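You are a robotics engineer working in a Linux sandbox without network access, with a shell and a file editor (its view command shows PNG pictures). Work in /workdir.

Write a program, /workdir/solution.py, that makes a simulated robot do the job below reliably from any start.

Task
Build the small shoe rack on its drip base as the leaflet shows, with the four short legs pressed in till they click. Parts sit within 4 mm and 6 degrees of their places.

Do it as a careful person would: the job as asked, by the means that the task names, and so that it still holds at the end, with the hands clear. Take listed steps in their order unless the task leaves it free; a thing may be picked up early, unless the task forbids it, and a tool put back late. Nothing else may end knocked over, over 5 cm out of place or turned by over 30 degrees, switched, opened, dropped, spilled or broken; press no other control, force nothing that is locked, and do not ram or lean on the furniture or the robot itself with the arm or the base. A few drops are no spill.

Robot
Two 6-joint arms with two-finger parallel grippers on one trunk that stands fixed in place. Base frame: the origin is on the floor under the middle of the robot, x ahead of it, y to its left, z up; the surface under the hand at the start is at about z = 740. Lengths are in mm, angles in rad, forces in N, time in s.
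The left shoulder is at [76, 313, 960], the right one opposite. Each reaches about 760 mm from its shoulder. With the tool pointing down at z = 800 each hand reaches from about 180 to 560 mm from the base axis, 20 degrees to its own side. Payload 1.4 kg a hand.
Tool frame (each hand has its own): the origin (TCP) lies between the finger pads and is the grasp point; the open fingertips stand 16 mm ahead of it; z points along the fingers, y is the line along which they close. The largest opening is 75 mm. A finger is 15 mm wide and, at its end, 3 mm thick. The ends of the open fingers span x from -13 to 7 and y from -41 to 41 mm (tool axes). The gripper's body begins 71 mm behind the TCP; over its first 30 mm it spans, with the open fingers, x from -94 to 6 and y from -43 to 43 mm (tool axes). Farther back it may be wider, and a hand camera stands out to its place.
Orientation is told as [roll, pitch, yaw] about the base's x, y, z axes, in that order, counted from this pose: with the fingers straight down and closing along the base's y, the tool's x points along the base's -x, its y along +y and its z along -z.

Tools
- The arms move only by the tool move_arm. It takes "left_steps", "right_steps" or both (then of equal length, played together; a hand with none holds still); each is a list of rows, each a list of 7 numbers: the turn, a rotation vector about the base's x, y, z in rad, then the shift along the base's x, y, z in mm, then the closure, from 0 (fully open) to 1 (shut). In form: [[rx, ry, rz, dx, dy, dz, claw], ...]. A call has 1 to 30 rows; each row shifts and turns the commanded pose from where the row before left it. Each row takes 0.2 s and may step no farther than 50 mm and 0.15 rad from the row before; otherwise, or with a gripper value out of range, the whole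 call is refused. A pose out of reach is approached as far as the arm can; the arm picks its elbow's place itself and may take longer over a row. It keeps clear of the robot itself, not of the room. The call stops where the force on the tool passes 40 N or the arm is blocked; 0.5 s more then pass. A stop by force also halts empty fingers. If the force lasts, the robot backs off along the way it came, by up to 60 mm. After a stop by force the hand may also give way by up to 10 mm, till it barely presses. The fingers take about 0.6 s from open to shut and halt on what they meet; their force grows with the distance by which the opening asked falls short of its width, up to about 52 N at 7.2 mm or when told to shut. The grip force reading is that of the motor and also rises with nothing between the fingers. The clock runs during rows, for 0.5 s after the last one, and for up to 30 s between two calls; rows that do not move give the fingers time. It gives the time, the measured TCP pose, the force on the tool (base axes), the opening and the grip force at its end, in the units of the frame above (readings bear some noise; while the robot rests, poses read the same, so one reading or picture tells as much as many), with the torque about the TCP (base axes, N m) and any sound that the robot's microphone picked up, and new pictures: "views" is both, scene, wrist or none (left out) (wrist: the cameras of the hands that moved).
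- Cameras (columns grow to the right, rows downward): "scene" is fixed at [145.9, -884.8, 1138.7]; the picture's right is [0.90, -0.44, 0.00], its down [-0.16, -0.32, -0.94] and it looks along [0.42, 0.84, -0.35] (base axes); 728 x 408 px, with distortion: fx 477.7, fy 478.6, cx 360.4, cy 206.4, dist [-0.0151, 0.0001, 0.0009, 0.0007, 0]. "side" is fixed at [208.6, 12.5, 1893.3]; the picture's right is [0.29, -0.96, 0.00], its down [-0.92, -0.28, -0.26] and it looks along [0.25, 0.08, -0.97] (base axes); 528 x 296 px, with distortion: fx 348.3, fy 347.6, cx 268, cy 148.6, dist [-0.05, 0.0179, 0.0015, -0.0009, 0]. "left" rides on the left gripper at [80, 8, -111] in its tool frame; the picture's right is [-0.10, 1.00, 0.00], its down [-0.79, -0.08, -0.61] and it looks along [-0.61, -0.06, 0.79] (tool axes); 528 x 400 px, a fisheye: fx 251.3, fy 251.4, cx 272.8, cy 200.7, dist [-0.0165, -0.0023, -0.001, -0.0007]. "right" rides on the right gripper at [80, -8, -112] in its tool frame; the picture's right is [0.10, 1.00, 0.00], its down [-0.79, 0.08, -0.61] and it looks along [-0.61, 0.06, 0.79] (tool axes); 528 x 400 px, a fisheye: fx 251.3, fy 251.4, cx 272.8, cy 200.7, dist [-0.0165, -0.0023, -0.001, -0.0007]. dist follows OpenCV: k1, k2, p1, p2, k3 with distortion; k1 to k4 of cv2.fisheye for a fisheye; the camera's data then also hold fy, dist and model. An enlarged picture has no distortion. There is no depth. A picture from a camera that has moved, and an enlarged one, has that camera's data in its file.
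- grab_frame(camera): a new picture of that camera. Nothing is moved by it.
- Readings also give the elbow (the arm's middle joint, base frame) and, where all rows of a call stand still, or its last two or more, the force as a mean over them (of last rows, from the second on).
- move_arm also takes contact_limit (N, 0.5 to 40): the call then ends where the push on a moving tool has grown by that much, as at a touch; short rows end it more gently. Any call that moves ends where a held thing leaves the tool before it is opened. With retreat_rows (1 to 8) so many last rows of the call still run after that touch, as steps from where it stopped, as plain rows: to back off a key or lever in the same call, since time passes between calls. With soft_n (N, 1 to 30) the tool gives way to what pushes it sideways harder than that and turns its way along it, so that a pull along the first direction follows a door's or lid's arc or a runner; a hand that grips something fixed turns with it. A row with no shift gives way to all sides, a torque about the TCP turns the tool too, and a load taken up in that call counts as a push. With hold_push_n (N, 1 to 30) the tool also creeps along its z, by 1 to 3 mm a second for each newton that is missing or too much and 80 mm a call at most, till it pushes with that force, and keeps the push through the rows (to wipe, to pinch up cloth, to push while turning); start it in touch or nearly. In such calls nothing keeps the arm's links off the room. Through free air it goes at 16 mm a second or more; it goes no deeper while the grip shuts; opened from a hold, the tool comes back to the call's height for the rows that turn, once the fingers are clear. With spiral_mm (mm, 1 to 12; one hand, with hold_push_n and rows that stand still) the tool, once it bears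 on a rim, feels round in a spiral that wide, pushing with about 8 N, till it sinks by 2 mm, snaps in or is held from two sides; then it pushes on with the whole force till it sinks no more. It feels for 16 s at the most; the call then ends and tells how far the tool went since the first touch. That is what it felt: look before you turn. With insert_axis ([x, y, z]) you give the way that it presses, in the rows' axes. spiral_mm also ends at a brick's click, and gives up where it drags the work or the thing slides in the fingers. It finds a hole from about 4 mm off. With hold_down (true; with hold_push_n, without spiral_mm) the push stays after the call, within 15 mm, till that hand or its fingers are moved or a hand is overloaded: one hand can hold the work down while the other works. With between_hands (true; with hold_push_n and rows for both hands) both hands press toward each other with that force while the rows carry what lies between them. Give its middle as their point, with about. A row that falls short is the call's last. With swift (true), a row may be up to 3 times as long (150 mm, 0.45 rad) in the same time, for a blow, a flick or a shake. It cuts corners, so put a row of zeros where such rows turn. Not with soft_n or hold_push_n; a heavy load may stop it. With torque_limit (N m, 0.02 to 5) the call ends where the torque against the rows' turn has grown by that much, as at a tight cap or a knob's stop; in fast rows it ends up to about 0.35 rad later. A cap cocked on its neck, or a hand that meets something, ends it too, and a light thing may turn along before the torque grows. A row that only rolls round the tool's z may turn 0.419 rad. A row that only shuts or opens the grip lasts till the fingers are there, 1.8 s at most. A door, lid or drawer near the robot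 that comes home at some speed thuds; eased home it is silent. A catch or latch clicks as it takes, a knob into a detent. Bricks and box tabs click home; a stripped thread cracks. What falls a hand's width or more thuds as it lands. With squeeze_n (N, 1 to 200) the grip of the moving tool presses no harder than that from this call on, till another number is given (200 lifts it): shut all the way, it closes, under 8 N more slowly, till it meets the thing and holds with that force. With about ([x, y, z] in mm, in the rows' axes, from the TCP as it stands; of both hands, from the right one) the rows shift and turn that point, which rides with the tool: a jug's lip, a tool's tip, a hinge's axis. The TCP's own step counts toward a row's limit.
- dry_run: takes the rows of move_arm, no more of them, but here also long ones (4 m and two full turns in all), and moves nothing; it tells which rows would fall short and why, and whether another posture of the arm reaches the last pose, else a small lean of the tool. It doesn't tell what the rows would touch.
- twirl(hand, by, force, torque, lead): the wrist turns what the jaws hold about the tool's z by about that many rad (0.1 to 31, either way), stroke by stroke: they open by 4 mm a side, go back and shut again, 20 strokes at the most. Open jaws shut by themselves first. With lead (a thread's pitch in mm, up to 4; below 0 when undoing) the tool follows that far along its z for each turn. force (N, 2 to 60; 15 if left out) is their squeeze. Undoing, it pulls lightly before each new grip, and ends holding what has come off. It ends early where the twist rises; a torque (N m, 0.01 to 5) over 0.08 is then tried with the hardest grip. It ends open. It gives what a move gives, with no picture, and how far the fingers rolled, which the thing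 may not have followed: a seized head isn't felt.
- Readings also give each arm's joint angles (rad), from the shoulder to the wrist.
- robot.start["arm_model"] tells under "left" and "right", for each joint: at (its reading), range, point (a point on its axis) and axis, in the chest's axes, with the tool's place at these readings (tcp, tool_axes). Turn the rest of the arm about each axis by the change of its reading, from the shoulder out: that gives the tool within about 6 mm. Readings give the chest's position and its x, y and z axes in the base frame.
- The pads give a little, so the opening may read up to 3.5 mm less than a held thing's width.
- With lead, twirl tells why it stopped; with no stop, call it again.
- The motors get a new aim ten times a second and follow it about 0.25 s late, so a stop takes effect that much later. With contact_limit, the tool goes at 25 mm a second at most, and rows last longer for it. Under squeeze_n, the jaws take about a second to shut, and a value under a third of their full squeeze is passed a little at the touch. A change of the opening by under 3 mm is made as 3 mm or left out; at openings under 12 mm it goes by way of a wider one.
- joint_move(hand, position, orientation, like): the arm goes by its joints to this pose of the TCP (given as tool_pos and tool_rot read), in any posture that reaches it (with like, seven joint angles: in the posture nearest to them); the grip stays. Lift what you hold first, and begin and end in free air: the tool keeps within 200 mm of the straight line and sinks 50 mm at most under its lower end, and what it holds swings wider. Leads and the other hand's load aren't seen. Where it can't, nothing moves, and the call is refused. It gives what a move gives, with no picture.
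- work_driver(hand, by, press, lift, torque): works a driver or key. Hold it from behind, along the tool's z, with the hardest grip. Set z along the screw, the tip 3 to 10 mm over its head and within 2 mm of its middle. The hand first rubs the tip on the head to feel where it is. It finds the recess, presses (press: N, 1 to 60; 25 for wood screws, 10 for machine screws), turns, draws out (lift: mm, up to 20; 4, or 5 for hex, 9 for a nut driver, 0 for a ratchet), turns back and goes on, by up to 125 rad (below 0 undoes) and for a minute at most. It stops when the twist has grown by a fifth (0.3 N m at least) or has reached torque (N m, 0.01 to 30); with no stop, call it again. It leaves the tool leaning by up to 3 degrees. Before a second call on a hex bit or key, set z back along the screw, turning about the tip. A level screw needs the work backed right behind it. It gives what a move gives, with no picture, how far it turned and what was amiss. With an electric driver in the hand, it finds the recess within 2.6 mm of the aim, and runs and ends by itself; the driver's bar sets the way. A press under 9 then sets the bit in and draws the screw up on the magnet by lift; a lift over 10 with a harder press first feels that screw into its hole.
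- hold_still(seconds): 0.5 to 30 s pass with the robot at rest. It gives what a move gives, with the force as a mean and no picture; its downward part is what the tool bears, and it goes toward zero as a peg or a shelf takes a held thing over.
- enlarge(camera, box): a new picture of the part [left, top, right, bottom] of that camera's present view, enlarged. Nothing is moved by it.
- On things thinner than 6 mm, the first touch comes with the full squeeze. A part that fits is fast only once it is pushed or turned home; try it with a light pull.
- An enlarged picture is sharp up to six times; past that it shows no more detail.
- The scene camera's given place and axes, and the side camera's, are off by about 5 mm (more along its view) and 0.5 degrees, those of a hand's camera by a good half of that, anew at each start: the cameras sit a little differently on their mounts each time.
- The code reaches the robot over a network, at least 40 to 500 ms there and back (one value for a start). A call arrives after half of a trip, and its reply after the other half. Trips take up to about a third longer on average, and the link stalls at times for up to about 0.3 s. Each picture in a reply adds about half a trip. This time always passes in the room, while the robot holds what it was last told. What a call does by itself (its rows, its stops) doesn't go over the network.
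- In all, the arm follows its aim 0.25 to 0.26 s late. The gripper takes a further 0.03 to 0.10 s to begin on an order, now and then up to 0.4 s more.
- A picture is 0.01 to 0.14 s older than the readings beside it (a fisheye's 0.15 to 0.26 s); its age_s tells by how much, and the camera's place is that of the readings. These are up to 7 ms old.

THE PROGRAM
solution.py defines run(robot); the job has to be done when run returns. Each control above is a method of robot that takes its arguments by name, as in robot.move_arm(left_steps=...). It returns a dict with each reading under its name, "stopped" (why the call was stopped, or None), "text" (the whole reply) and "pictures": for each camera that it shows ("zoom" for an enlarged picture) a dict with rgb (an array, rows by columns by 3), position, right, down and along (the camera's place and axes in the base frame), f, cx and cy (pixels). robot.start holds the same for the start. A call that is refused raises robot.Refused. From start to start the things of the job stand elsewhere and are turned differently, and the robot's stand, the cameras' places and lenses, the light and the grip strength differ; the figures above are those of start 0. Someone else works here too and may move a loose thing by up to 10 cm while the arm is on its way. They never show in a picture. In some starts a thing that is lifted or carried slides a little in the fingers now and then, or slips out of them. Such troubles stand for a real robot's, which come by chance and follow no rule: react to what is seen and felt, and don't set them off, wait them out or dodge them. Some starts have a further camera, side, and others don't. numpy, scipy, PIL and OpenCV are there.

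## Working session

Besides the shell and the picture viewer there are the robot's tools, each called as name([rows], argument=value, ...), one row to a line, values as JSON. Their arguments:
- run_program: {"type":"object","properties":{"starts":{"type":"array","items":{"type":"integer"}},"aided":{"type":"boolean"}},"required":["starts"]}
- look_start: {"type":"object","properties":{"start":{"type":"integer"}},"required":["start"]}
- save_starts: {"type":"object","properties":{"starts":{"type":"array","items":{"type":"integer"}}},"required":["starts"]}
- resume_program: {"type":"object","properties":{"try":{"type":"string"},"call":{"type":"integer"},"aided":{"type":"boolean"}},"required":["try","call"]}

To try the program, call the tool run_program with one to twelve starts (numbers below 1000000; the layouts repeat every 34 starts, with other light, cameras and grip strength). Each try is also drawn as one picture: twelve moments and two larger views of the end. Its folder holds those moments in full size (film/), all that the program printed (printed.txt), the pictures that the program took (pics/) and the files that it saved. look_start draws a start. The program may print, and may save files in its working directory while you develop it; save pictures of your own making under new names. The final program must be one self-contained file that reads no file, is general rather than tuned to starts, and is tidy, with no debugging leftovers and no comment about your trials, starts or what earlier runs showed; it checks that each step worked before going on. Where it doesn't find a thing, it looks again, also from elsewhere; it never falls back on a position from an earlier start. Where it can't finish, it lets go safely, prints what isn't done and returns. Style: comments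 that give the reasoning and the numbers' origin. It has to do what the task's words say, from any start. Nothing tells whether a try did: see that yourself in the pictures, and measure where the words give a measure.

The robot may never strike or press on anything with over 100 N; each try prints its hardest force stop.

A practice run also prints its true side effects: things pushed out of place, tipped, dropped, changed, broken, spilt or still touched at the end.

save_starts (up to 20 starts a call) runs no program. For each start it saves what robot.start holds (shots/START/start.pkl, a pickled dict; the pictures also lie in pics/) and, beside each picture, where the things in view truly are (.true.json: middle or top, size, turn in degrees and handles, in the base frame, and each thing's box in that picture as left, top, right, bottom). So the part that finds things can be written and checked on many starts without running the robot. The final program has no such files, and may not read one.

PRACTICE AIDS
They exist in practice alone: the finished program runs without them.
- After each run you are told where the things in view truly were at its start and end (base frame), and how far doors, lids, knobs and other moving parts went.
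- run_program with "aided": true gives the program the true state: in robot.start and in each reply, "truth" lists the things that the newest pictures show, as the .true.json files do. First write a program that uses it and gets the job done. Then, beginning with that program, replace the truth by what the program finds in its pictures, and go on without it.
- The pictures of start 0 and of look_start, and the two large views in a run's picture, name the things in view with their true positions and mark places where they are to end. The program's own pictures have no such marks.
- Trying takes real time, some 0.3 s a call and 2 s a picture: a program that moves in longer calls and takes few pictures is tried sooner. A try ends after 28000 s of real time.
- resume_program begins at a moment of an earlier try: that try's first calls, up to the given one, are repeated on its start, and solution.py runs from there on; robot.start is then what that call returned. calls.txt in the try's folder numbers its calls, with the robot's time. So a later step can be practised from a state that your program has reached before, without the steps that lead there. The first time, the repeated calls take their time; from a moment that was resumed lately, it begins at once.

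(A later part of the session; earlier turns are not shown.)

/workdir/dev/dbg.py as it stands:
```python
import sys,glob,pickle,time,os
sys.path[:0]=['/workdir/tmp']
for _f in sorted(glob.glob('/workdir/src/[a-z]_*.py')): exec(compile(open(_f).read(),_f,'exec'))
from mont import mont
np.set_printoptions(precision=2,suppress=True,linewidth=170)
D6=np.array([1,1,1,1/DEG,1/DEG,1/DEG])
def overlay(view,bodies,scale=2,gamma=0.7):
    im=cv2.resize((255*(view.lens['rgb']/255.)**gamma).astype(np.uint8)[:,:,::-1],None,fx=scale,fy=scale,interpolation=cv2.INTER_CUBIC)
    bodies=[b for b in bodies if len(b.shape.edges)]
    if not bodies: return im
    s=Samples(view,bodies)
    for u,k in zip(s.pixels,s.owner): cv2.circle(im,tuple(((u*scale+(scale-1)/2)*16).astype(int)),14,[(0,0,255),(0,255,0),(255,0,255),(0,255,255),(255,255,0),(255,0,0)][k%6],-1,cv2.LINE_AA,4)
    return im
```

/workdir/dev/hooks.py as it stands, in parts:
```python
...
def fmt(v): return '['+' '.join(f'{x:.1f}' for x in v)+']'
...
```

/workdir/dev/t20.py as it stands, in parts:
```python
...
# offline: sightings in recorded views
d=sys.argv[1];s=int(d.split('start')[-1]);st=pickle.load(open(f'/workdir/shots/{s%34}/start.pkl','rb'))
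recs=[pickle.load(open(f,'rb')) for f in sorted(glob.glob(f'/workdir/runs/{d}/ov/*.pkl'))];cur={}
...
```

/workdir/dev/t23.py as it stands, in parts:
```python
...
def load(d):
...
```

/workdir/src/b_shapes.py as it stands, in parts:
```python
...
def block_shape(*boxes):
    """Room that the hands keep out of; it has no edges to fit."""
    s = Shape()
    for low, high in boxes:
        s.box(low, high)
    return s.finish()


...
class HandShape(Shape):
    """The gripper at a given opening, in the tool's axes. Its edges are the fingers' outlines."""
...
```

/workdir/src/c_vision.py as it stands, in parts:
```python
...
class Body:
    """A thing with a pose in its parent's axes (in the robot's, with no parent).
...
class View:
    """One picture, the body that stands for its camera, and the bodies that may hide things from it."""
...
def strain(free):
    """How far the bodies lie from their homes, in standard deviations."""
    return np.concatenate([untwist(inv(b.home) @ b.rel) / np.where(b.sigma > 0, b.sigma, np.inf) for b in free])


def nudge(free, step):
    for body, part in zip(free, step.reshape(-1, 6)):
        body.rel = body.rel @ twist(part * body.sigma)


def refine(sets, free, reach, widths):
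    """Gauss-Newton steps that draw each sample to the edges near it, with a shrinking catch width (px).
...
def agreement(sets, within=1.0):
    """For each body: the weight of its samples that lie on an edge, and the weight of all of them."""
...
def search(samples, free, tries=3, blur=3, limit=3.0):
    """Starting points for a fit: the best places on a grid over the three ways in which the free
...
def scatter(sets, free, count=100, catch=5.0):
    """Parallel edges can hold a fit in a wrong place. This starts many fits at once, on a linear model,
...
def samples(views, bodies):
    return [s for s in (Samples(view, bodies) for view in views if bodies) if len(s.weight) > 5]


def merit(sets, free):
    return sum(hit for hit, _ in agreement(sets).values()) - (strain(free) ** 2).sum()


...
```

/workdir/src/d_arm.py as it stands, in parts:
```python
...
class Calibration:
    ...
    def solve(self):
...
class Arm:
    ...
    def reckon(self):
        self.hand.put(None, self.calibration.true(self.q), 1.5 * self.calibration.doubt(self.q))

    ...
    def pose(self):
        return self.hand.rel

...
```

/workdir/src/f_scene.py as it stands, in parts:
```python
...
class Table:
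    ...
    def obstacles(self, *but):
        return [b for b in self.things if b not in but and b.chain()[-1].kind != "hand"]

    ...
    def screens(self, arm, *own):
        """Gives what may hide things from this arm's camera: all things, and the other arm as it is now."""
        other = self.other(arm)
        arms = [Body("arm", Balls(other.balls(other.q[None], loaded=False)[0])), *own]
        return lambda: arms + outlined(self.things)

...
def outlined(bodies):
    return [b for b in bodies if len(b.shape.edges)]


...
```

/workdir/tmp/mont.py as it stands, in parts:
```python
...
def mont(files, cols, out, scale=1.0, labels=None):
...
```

View /workdir/tmp/a.png

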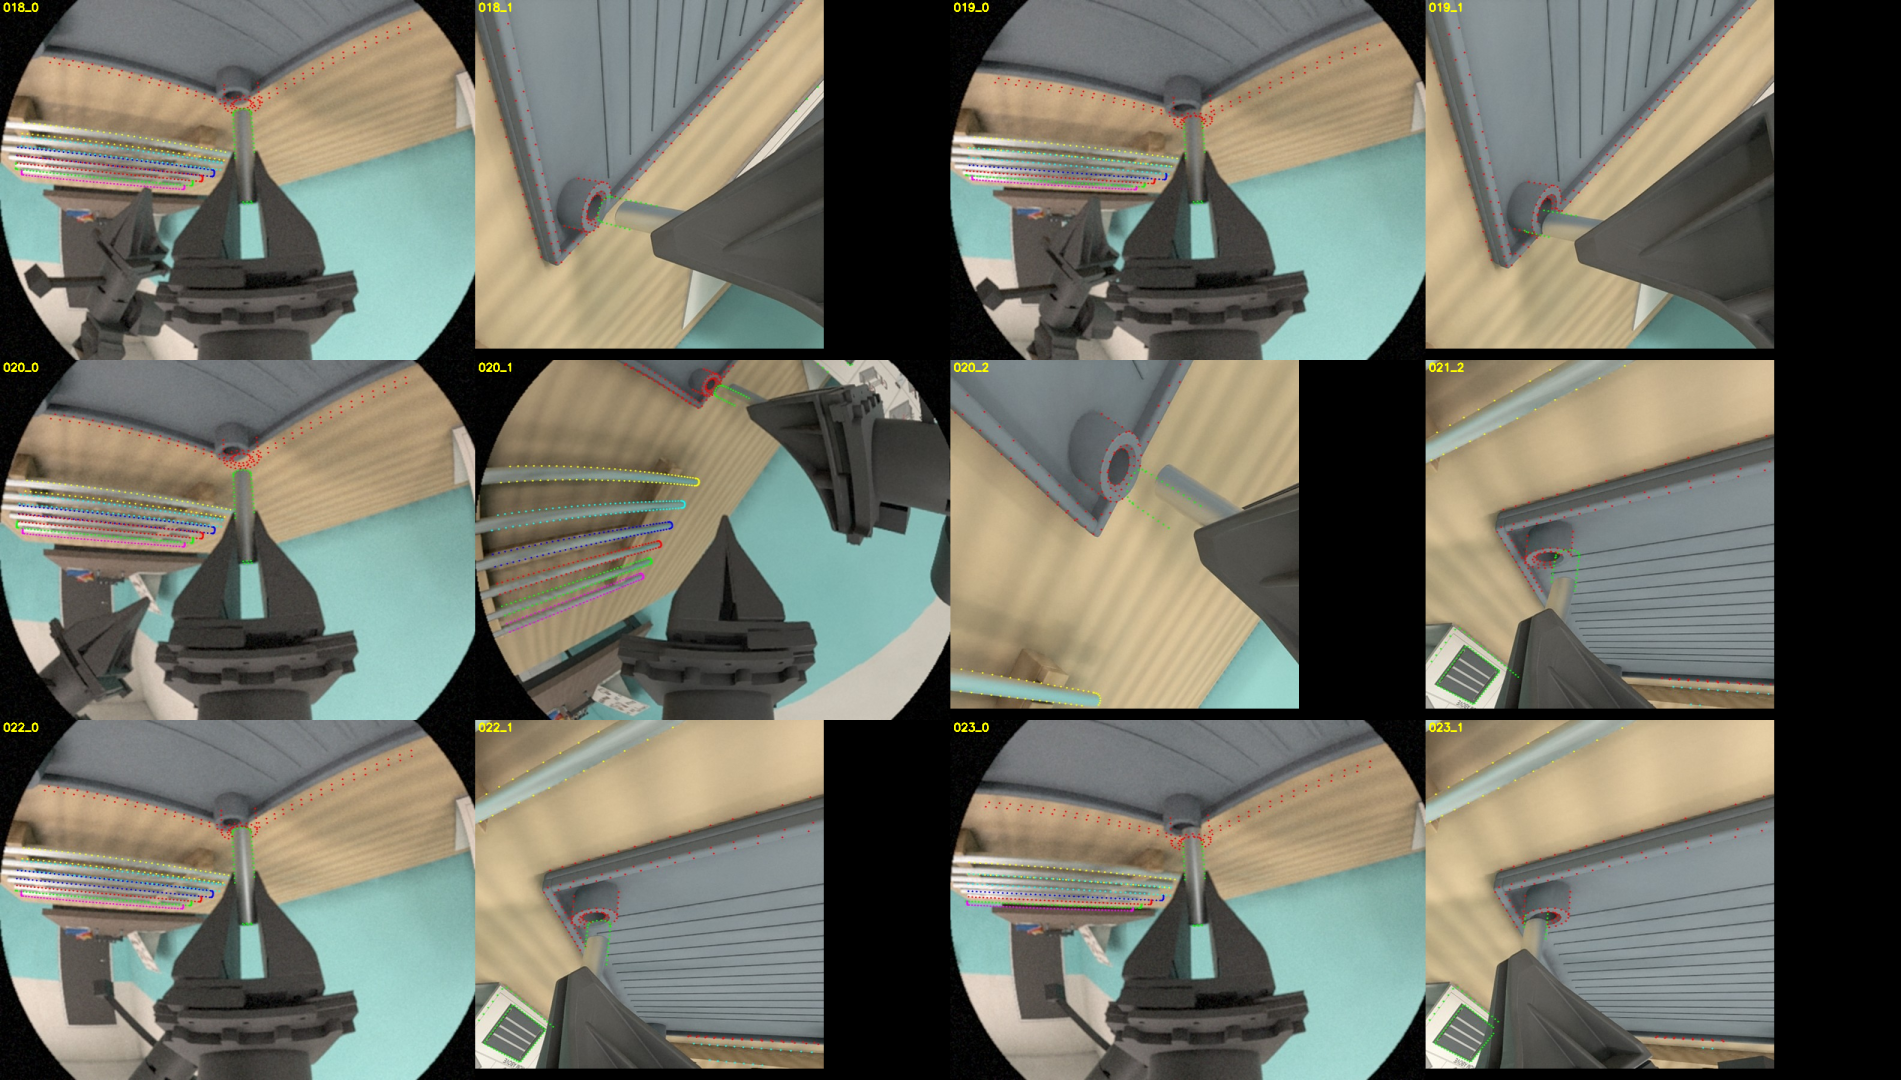

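```bash
cd /workdir && cat > dev/replay.py <<'EOF'
from hooks import *
import hooks
def rebuild(d,n):
    """The job as it was just before look n (things from look n-1, held part from look n)."""
    R=lambda k:pickle.load(open(f'/workdir/runs/{d}/ov/{k:03d}.pkl','rb'));r,prev=R(n),R(n-1);s=int(d.split('start')[-1])
    pics=[{**p,'rgb':cv2.imdecode(p['rgb'],1)} for _,p in r['pics']];who=[k for k,_ in r['pics']]
    class Rob:
        start=pickle.load(open(f'/workdir/shots/{s%34}/start.pkl','rb'))
        def grab_frame(self,camera): return dict(pictures={camera:next(p for p,k in zip(pics,who) if k==(camera=='right') and p.get('model')=='fisheye')})
        def enlarge(self,camera,box):
            i=next(i for i,(p,k) in enumerate(zip(pics,who)) if p is not None and k==(camera=='right') and p.get('model')!='fisheye');p,pics[i]=pics[i],{'model':'fisheye'};return dict(pictures={'zoom':p})
    job=Job.__new__(Job);job.robot=Rob();job.arms=[Arm(job.robot,h) for h in SIDE]
    for a,x,y in zip(job.arms,r['arms'],prev['arms']):
        a.q=x['q'];a.width=x['width'];a.hand.shape=HandShape(a.width);a.eye.rel=x['eye'];a.calibration.looks=y['looks'];a.calibration.solve();a.reckon()
    B=[Body(k,SHAPES.get(k) or block_shape(([0,0,-9],[1,1,-8]))) for k,*_ in r['things']];same=len(prev['things'])==len(B)
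    for i,(b,(k,T,p,sg)) in enumerate(zip(B,r['things'])):
        src=prev['things'] if same and prev['things'][i][2]==p else r['things']
        b.put(None if p is None else B[p],src[i][1] if p is None else inv(src[p][1])@src[i][1],src[i][3])
    for a,x,y in zip(job.arms,r['arms'],prev['arms']):
        if x['held'] is not None:
            a.held=B[x['held']];a.grip.put(a.hand,y['grip'] if y['held']==x['held'] else np.eye(4),IN_PADS);a.held.put(a.grip,inv(x['hand']@x['grip'])@r['things'][x['held']][1],np.zeros(6))
    job.things=B;job.base=next(b for b in B if b.kind=='base');job.rec=r;job.who=who;job.pics=pics
    return job
def views_of(job):
    return [View(p,job.arms[k].eye,job.screens(job.arms[k],job.arms[k].hand)) for p,k in zip(job.pics,job.who)]
EOF
cat > dev/t32.py <<'EOF'
from replay import *
job=rebuild(sys.argv[1],int(sys.argv[2]));V_=views_of(job);arm=job.arms[job.who[0]];v=V_[0];P=arm.pose.copy()
print('sigma',arm.hand.sigma*D6,len(arm.calibration.looks));world=outlined(job.obstacles());ims=[overlay(v,job.things,1.2)]
seen=samples([v],world);free=[arm.hand];blur=3
for start in [np.zeros(6)]+search(seen[0],free,6,blur):
    arm.hand.rel=P;nudge(free,start);a=way(P,arm.pose)*D6;refine(seen,free,7,(3,2.4,1.8,1.2,1));m=merit(seen,free);b=way(P,arm.pose)*D6
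    for _ in range(2): nudge(free,scatter(seen,free));refine(seen,free,4,(1.5,1.2))
    print(fmt(a),fmt(b),f'{m:.0f}',fmt(way(P,arm.pose)*D6),f'{merit(seen,free):.0f} strain {(strain(free)**2).sum():.0f}',[f'{k.kind}{h:.0f}/{t:.0f}' for k,(h,t) in agreement(seen).items() if t>3]);ims.append(overlay(v,job.things,1.2))
mont(ims[:6],3,'/workdir/tmp/a.png')
EOF
export OMP_NUM_THREADS=1 OPENBLAS_NUM_THREADS=1; python3 dev/t32.py 024_start25 16; grep -E "look[0-9]+ x|scout" runs/024_start25/printed.txt | head -16 | cut -c1-150
```

```text
sigma [3.93 4.61 3.52 0.92 1.   0.89] 7
[0.0 0.0 0.0 0.0 0.0 0.0] [-2.6 3.2 1.3 0.3 -0.0 0.3] 277 [2.1 -3.1 -3.4 0.7 0.1 0.2] 318 strain 3 ['base51/76', 'rod38/75', 'rod40/86', 'rod57/90', 'rod78/85', 'rod33/43', 'rod23/38']
[0.0 3.5 -6.3 1.1 -0.4 -0.1] [1.2 4.5 -7.5 0.7 0.0 0.1] 360 [7.7 4.5 -12.8 0.4 0.3 -0.2] 321 strain 17 ['base38/76', 'rod45/75', 'rod71/86', 'rod82/90', 'rod71/85', 'rod25/43', 'rod5/38']
[0.0 0.6 -1.0 0.2 -0.1 -0.0] [2.2 -3.1 -3.5 -0.1 -0.2 -0.1] 254 [2.2 -3.2 -3.4 0.7 0.1 0.1] 318 strain 3 ['base51/76', 'rod39/75', 'rod40/86', 'rod57/90', 'rod78/85', 'rod32/43', 'rod23/38']
[6.7 4.8 -1.2 1.2 -1.0 -0.3] [6.9 3.2 -3.7 0.7 -1.0 -1.1] 281 [7.5 5.0 -12.5 0.4 0.2 0.0] 319 strain 16 ['base38/76', 'rod44/75', 'rod71/86', 'rod82/90', 'rod71/85', 'rod25/43', 'rod4/38']
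[2.8 10.6 -5.5 -1.3 0.1 -0.1] [-1.9 13.4 -3.0 -0.9 0.0 0.0] 239 [2.1 -3.2 -3.4 0.7 0.1 0.2] 317 strain 3 ['base51/76', 'rod38/75', 'rod40/86', 'rod58/90', 'rod78/85', 'rod32/43', 'rod23/38']
[-6.7 -0.1 -7.2 0.3 0.5 0.2] [-4.3 -1.2 -9.6 -0.2 0.9 -0.5] 197 [1.6 4.7 -7.7 0.6 0.1 0.1] 362 strain 6 ['base60/76', 'rod43/75', 'rod45/86', 'rod79/90', 'rod75/85', 'rod36/43', 'rod30/38']
[-0.0 -1.2 2.1 -0.4 0.1 0.0] [1.6 -2.4 -0.4 -0.9 0.3 -0.0] 220 [1.8 4.4 -7.8 0.6 0.1 0.1] 363 strain 6 ['base60/76', 'rod43/75', 'rod45/86', 'rod78/90', 'rod76/85', 'rod37/43', 'rod30/38']
  [4] scout1 l [2.4 1.0 6.0 3.5 -0.8 -0.8] known ['base'] cpu 2
  [7] scout2 r [-23.4 -16.6 2.3 1.5 -0.5 -5.7] known ['base', 'leaflet'] cpu 4
  [9] scout3 r [-1.3 -7.0 -3.4 -2.9 1.0 0.6] known ['base', 'leaflet'] cpu 8
  [11] scout4 r [0.9 -0.5 1.2 0.4 -0.4 -1.1] known ['base', 'leaflet'] cpu 10
  [14] scout5 r [-9.6 -5.8 5.7 1.7 -0.6 0.2] known ['base', 'leaflet', 'bar'] cpu 14
  [16] scout6 r [0.8 3.0 -2.5 0.1 0.1 -1.1] known ['base', 'leaflet', 'bar'] cpu 16
  [19] scout7 l [-3.6 -0.2 -4.4 1.3 1.3 0.9] known ['base', 'leaflet', 'bar', 'bar'] cpu 19
  [21] scout8 l [-3.3 -17.8 -0.8 -1.6 0.9 -0.4] known ['base', 'leaflet', 'bar', 'bar', 'holder'] cpu 23
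  [23] scout9 r [-0.7 -4.9 4.3 0.7 -0.7 0.3] known ['base', 'leaflet', 'bar', 'bar', 'holder', 'rest'] cpu 25
  [26] scout10 r [-4.4 4.4 -4.0 -0.2 0.8 0.2] known ['base', 'leaflet', 'bar', 'bar', 'holder', 'rest', 'bar'] cpu 28
  [29] scout11 r [-2.0 -1.6 3.2 1.3 0.6 0.2] known ['base', 'leaflet', 'bar', 'bar', 'holder', 'rest', 'bar', 'bar'] cpu 30
  [33] look12 x1 l[1.5 -0.9 -0.7 -0.7 0.3 0.2] holder:0.72[-0.9 1.2 0.0 0.0 0.0 -0.5] leg:0.89[-0.3 2.1 0.0 -0.6 0.0 -0.5] base:0.68[-0.2 -0.1 0.0 0.0
  [43] look13 x3 l[-0.2 2.5 -1.6 0.8 0.1 0.8] r[0.2 -5.9 4.7 -0.2 -0.0 0.2] base:0.78[0.2 0.0 0.0 0.0 0.0 -0.1] held 0.71[-0.1 0.1 -1.1 -0.1 -0.5 0.1]
  [49] look14 x2 l[0.5 1.4 -0.3 -0.0 -0.1 0.0] r[0.8 0.6 -2.9 0.4 0.5 0.3] base:0.76[0.1 0.1 0.0 0.0 0.0 0.0] held 0.81[-0.1 0.1 -1.0 -0.2 0.1 0.1] 0.
  [63] look15 x1 l[-0.1 -0.8 0.4 0.1 -0.0 0.2] holder:0.79[-0.7 1.1 0.0 0.0 0.0 -0.3] leg:0.75[-0.6 1.6 0.0 -0.2 -0.1 -0.3] base:0.78[-0.1 -0.1 0.0 0.
  [73] look16 x3 l[-1.9 3.8 -13.6 0.3 0.4 -0.2] r[3.5 -1.0 2.2 0.2 0.6 0.1] base:0.70[-0.2 0.0 0.0 0.0 0.0 0.0] held 0.75[-1.0 0.0 0.8 -0.1 0.4 0.1] 1
```

View /workdir/tmp/a.png

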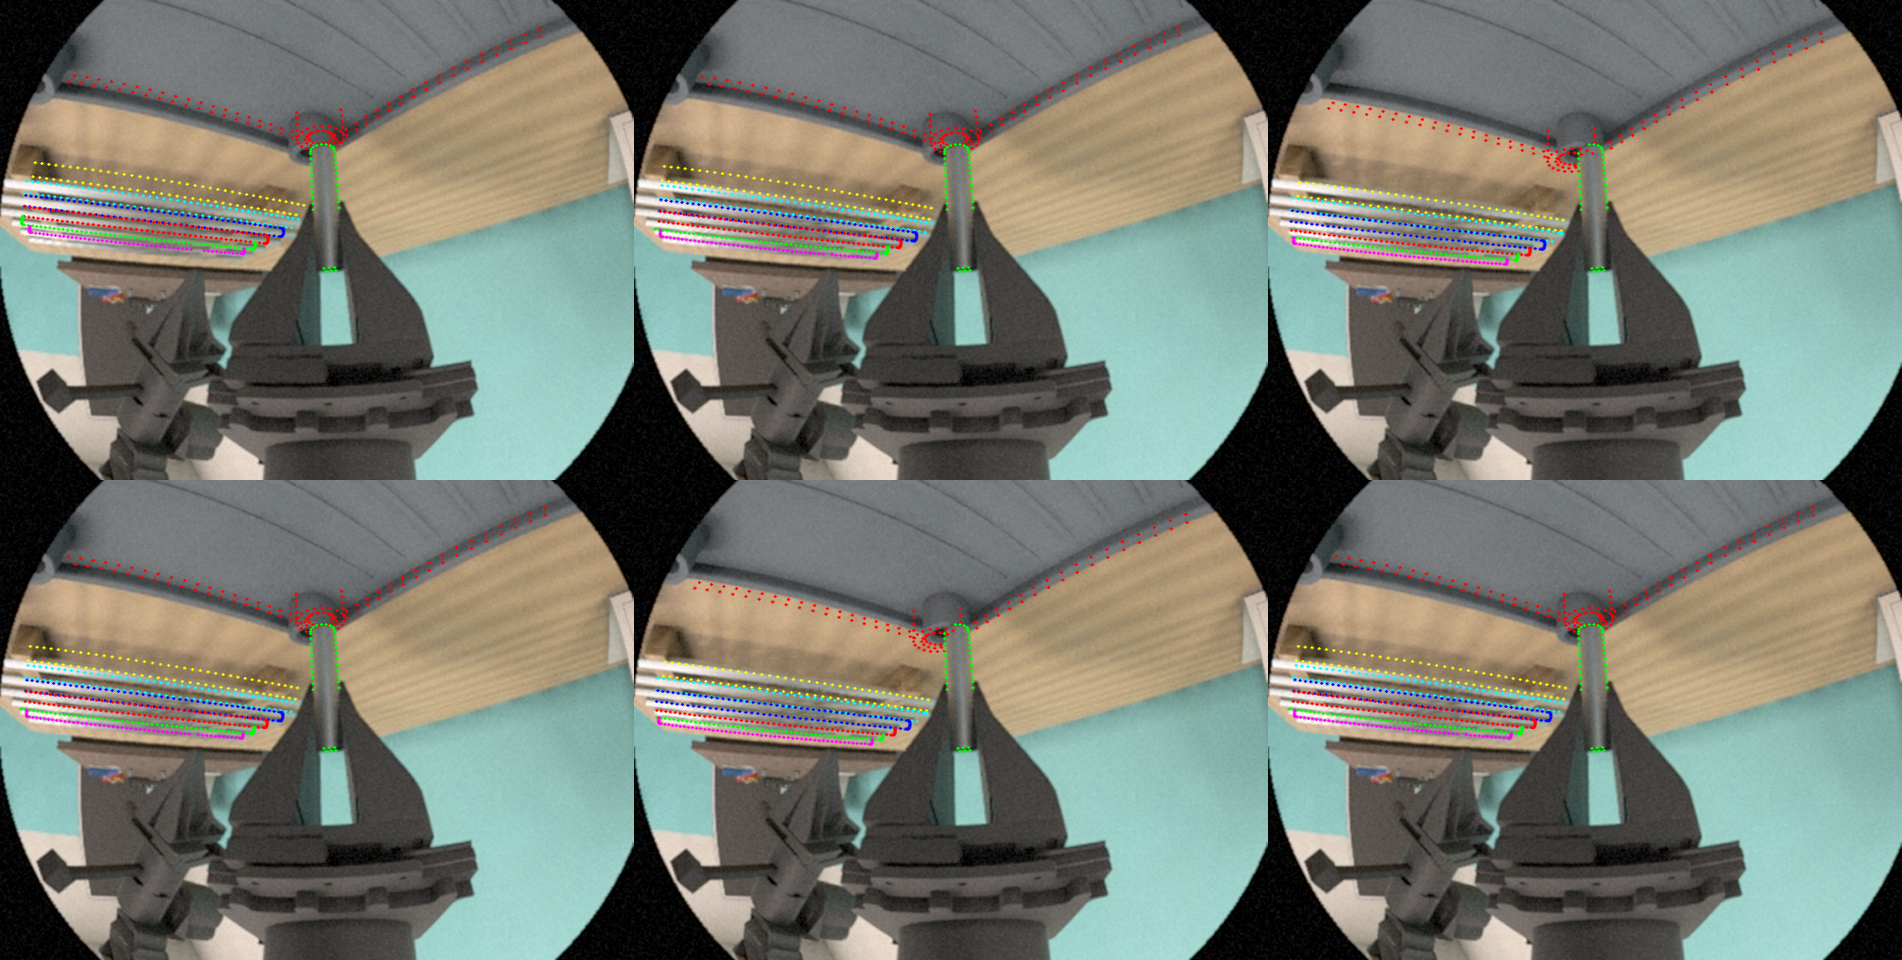

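```bash
cd /workdir && cat > dev/t33.py <<'EOF'
from wrap import *
rows=[]
for s in list(range(0,40))+[68,69,70,71,102,103]:
    st=pickle.load(open(f'/workdir/shots/{s}/start.pkl','rb'))
    for h in SIDE:
        p=st['pictures'][h];col=np.log(cv2.GaussianBlur(p['rgb'].astype(np.float32),(0,0),.7)+6);br,co=col.mean(2),col[...,2]-col[...,0]
        g=(slice(345,398),slice(225,320));up=(slice(0,150),slice(120,420));c=co[up].ravel();b=br[up].ravel();w=c<np.median(co[g])-.25
        rows.append((np.median(co[g]),np.median(br[g]),np.median(c[w]) if w.sum()>500 else np.nan,np.median(b[w]) if w.sum()>500 else np.nan))
R=np.array(rows);print('finger cool, bright, wood cool, bright');print(np.nanpercentile(R,[0,5,50,95,100],axis=0));print(np.nanpercentile(R[:,2:]-R[:,:2],[0,5,50,95,100],axis=0))
EOF
export OMP_NUM_THREADS=1 OPENBLAS_NUM_THREADS=1; python3 dev/t33.py; awk '/== rod/{n++} n==1' runs/024_start15/printed.txt | grep -v "find hand" | cut -c1-230 | head -50; grep -B12 -A8 "\[291\] !!" runs/024_start25/printed.txt | cut -c1-200
```

```text
finger cool, bright, wood cool, bright
[[-0.22  3.67 -0.67  4.32]
 [-0.17  3.84 -0.64  4.59]
 [-0.07  4.   -0.53  4.86]
 [ 0.01  4.21 -0.45  5.07]
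 [ 0.08  4.34 -0.36  5.14]]
[[-0.5   0.4 ]
 [-0.48  0.59]
 [-0.46  0.86]
 [-0.44  1.02]
 [-0.43  1.08]]
== rod cost 0.8 right [-0. -1.  3.] z[ 0.    0.34 -0.94] 
    [199] open r 24 -> 24.0 [-0.7 3.6 -0.6 -0.2 0.2 0.3]
    [200] go r [501.6 -338.7 795.9] err [-1.9 -0.1 -1.3 0.2 0.1 0.1] q [-0.09  0.69  1.65  0.48  0.06  0.35] t 471.5
  [201] look27 x1 r[1.7 -0.1 -2.7 0.2 -0.3 0.2] rest:-1.00[0.6 -0.5 0.0 0.0 0.0 0.2] rod:0.62[-0.6 -0.2 0.0 0.0 0.0 0.3] base:0.60[0.3 0.4 0.0 0.0 0.0 -0.1] 0.6s
    [202] line r [512.6 -336.6 765.8] err [-3.2 0.3 -1.5 0.6 0.4 -0.3] F [-4.  1.  0.] 
    [203] shake r [512.6 -336.6 765.8] err [-0.7 0.4 -0.3 -0.1 0.3 0.2] F [ 1.  0. -1.] ()
    [204] open r 0 -> 8.8 [-0.1 1.0 0.1 0.5 -0.1 0.0]
    [205] line r [511.9 -335.2 791.7] err [0.9 -0.7 -3.1 0.1 -0.0 0.0] F [ 1.  0. -2.] 
    [206] go r [549.6 -62.9 852.0] err [1.3 -1.5 2.2 -0.2 0.1 -0.0] q [0.52 0.71 1.47 0.38 0.02 1.23] t 486.1
    [207] shake r [549.6 -62.9 852.0] err [-0.9 -0.6 -1.5 0.2 0.3 0.0] F [-1.  0. -0.] ()
    [208] open l 0 -> 0.0 [-0.7 -0.1 0.3 -0.0 0.1 -0.0]
    [209] go l [487.6 85.3 899.4] err [2.2 -0.2 1.3 0.4 -0.2 0.3] q [-0.3   0.4   1.95 -0.06 -0.45  0.39] t 495.2
  [213] look28 x4 r[-1.6 2.8 2.0 0.1 -0.0 -0.1] l[-2.2 -0.9 1.8 0.1 0.0 0.1] bar:0.73[-2.8 1.4 3.2 0.0 2.5 0.5] bar:0.72[1.6 0.4 -0.3 0.2 0.2 0.5] base:0.73[-1.0 -0.0 0.0 0.0 0.0 -0.1] held 0.67[4.3 -0.1 0.9 0.0 0.2 0.1] 2.5s
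    * rod [-0.9 -5.4 40. ] [-1.1 -5.8 25. ] -> [-0.4 -5.4 39.1] [-0.6 -5.8 23.2]
    [214] line r [547.5 -60.1 849.3] err [2.3 -0.6 3.1 0.1 -0.5 -0.3] F [ 2. -1.  2.] 
    [215] shake r [547.5 -60.1 849.3] err [-0.9 -0.1 -2.8 -0.5 0.2 0.0] F [ 0. -0. -0.] ()
    [216] shake r [547.5 -60.1 849.3] err [-2.9 -0.2 -4.2 -0.1 0.6 0.3] F [-0. -0. -1.] ()
    [217] shake r [547.5 -60.1 849.3] err [1.2 -0.4 2.5 0.1 -0.4 0.0] F [-1.  0. -1.] ()
    [218] line r [547.5 -60.1 833.3] err [3.7 1.5 7.1 0.6 -1.3 0.0] F [-1. -1.  2.] 
    [219] line r [547.1 -52.6 833.3] err [4.2 2.3 6.4 0.7 -0.8 -0.4] F [-4. -2.  0.] 
    [220] line r [547.1 -53.3 825.4] err [5.6 3.3 7.6 0.3 -1.3 -0.4] F [-2.  0.  3.] 
    [221] shake r [547.2 -55.3 830.1] err [5.2 3.8 3.2 0.6 -1.5 -0.4] F [1. 1. 2.] ((0, 0, -3),)
      find grip slid [560. -54.] -78 hit 1/1 worst 0.00
  [224] look29 x3 r[-0.4 1.3 0.4 0.0 -0.2 -0.1] l[1.6 -0.6 -2.4 -0.1 -0.3 -0.3] bar:0.74[-0.6 -3.4 0.6 -0.6 2.4 0.0] bar:0.70[-0.0 3.9 -0.1 0.4 -0.2 -0.2] base:0.61[-0.7 -0.4 0.0 0.0 0.0 0.0] held 0.67[12.0 0.0 13.1 0.1 1.5 0.4] 1
    * in [5.5 1.5 0.5] [12.5  1.4 -1.4]
    [226] open r 24 -> 23.8 [0.7 0.5 1.0 -0.1 -0.0 -0.0]
    [227] line r [529.9 -68.7 846.4] err [2.2 1.9 2.3 0.3 -0.5 -0.2] F [ 2. -0. -1.] 
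  [230] look30 x3 r[-0.5 0.3 0.1 -0.2 0.1 0.1] l[-0.2 -0.2 -0.4 0.0 0.1 -0.1] rod:0.39[0.5 2.0 1.8 0.1 0.0 0.2] base:0.60[0.0 -0.0 0.0 0.0 0.0 -0.0] 1.1s
    * PLACED rod 0.39 [1.1 2.  1.5] [-0.1  2.   2.1]
TROUBLE the rod doesn't sit in its place
CHECKPOINT call 232 t 528.7 pics 61 cpu 51
    * in [-0.4  2.2 -0.3]
    [282] open l 26 -> 25.4 [1.2 -0.6 0.7 -0.3 -0.1 -0.0]
    [283] line l [356.0 -163.0 837.2] err [0.0 1.1 -1.6 -0.1 -0.2 -0.1] F [-2.  2. -1.] 
CHECKPOINT call 283 t 639.0 pics 76 cpu 64
== bar cost 0.9 left [ 0.  0. 27.] z[ 0.    0.34 -0.94] 
    [285] open l 36 -> 35.5 [1.0 -0.4 1.8 -0.1 0.0 0.0]
    [286] go l [280.6 114.5 807.0] err [2.0 0.3 -6.7 1.2 -2.0 -0.1] q [-0.69  0.22  2.33  0.31 -0.29 -1.02] t 649.1
      find bar face [281. 114.] -7 hit 109/74 worst 21.48
      find hand fit [285. 116.] 83 hit 465/638 worst 0.00
  [288] look39 x2 l[2.2 0.9 -0.6 0.1 -0.3 -0.0] bar:0.79[-0.3 0.2 0.0 0.0 0.0 -0.2] base:0.79[0.6 0.0 0.0 0.0 0.0 -0.0] 1.6s
    [289] line l [280.9 114.3 767.0] err [5.7 -2.4 20.1 -0.3 -1.1 0.7] F [-4.  6. 28.] 
    [290] shake l [280.9 114.3 767.0] err [6.0 -2.3 19.9 -0.4 -0.7 1.4] F [-2.  8. 29.] ()
   [291] !! stopped in row 3 (left hand): the force on the tool passed its limit at 41 N (the readings are from after the stop); the commanded pose is now the measured one
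TROUBLE the left arm was stopped: stopped in row 3 (left hand): the force on the tool passed its limit at 41 N (the readings are from after the stop); the commanded pose is now the measured one
    [293] line l [287.0 121.4 810.4] err [2.1 -2.9 -6.1 -0.3 -0.8 -0.5] F [-0. -0. -1.] 
CHECKPOINT call 294 t 661.8 pics 78 cpu 65
== bar cost 0.9 left [ 0.  0. 27.] z[ 0.    0.34 -0.94] 
    [294] open l 36 -> 35.5 [0.0 0.0 0.0 0.0 0.0 0.0]
    [295] go l [280.9 114.3 807.0] err [4.1 -2.4 -0.4 -0.4 -1.1 -0.0] q [-0.67  0.21  2.31  0.34 -0.33 -1.03] t 663.3
      find hand fit [285. 113.] 83 hit 508/679 worst 0.00
  [296] look40 x1 l[0.3 0.7 0.1 -0.2 0.1 0.1] bar:0.81[-0.5 0.3 0.0 0.0 0.0 0.6] base:0.82[0.0 0.2 0.0 0.0 0.0 0.0] 0.6s
```

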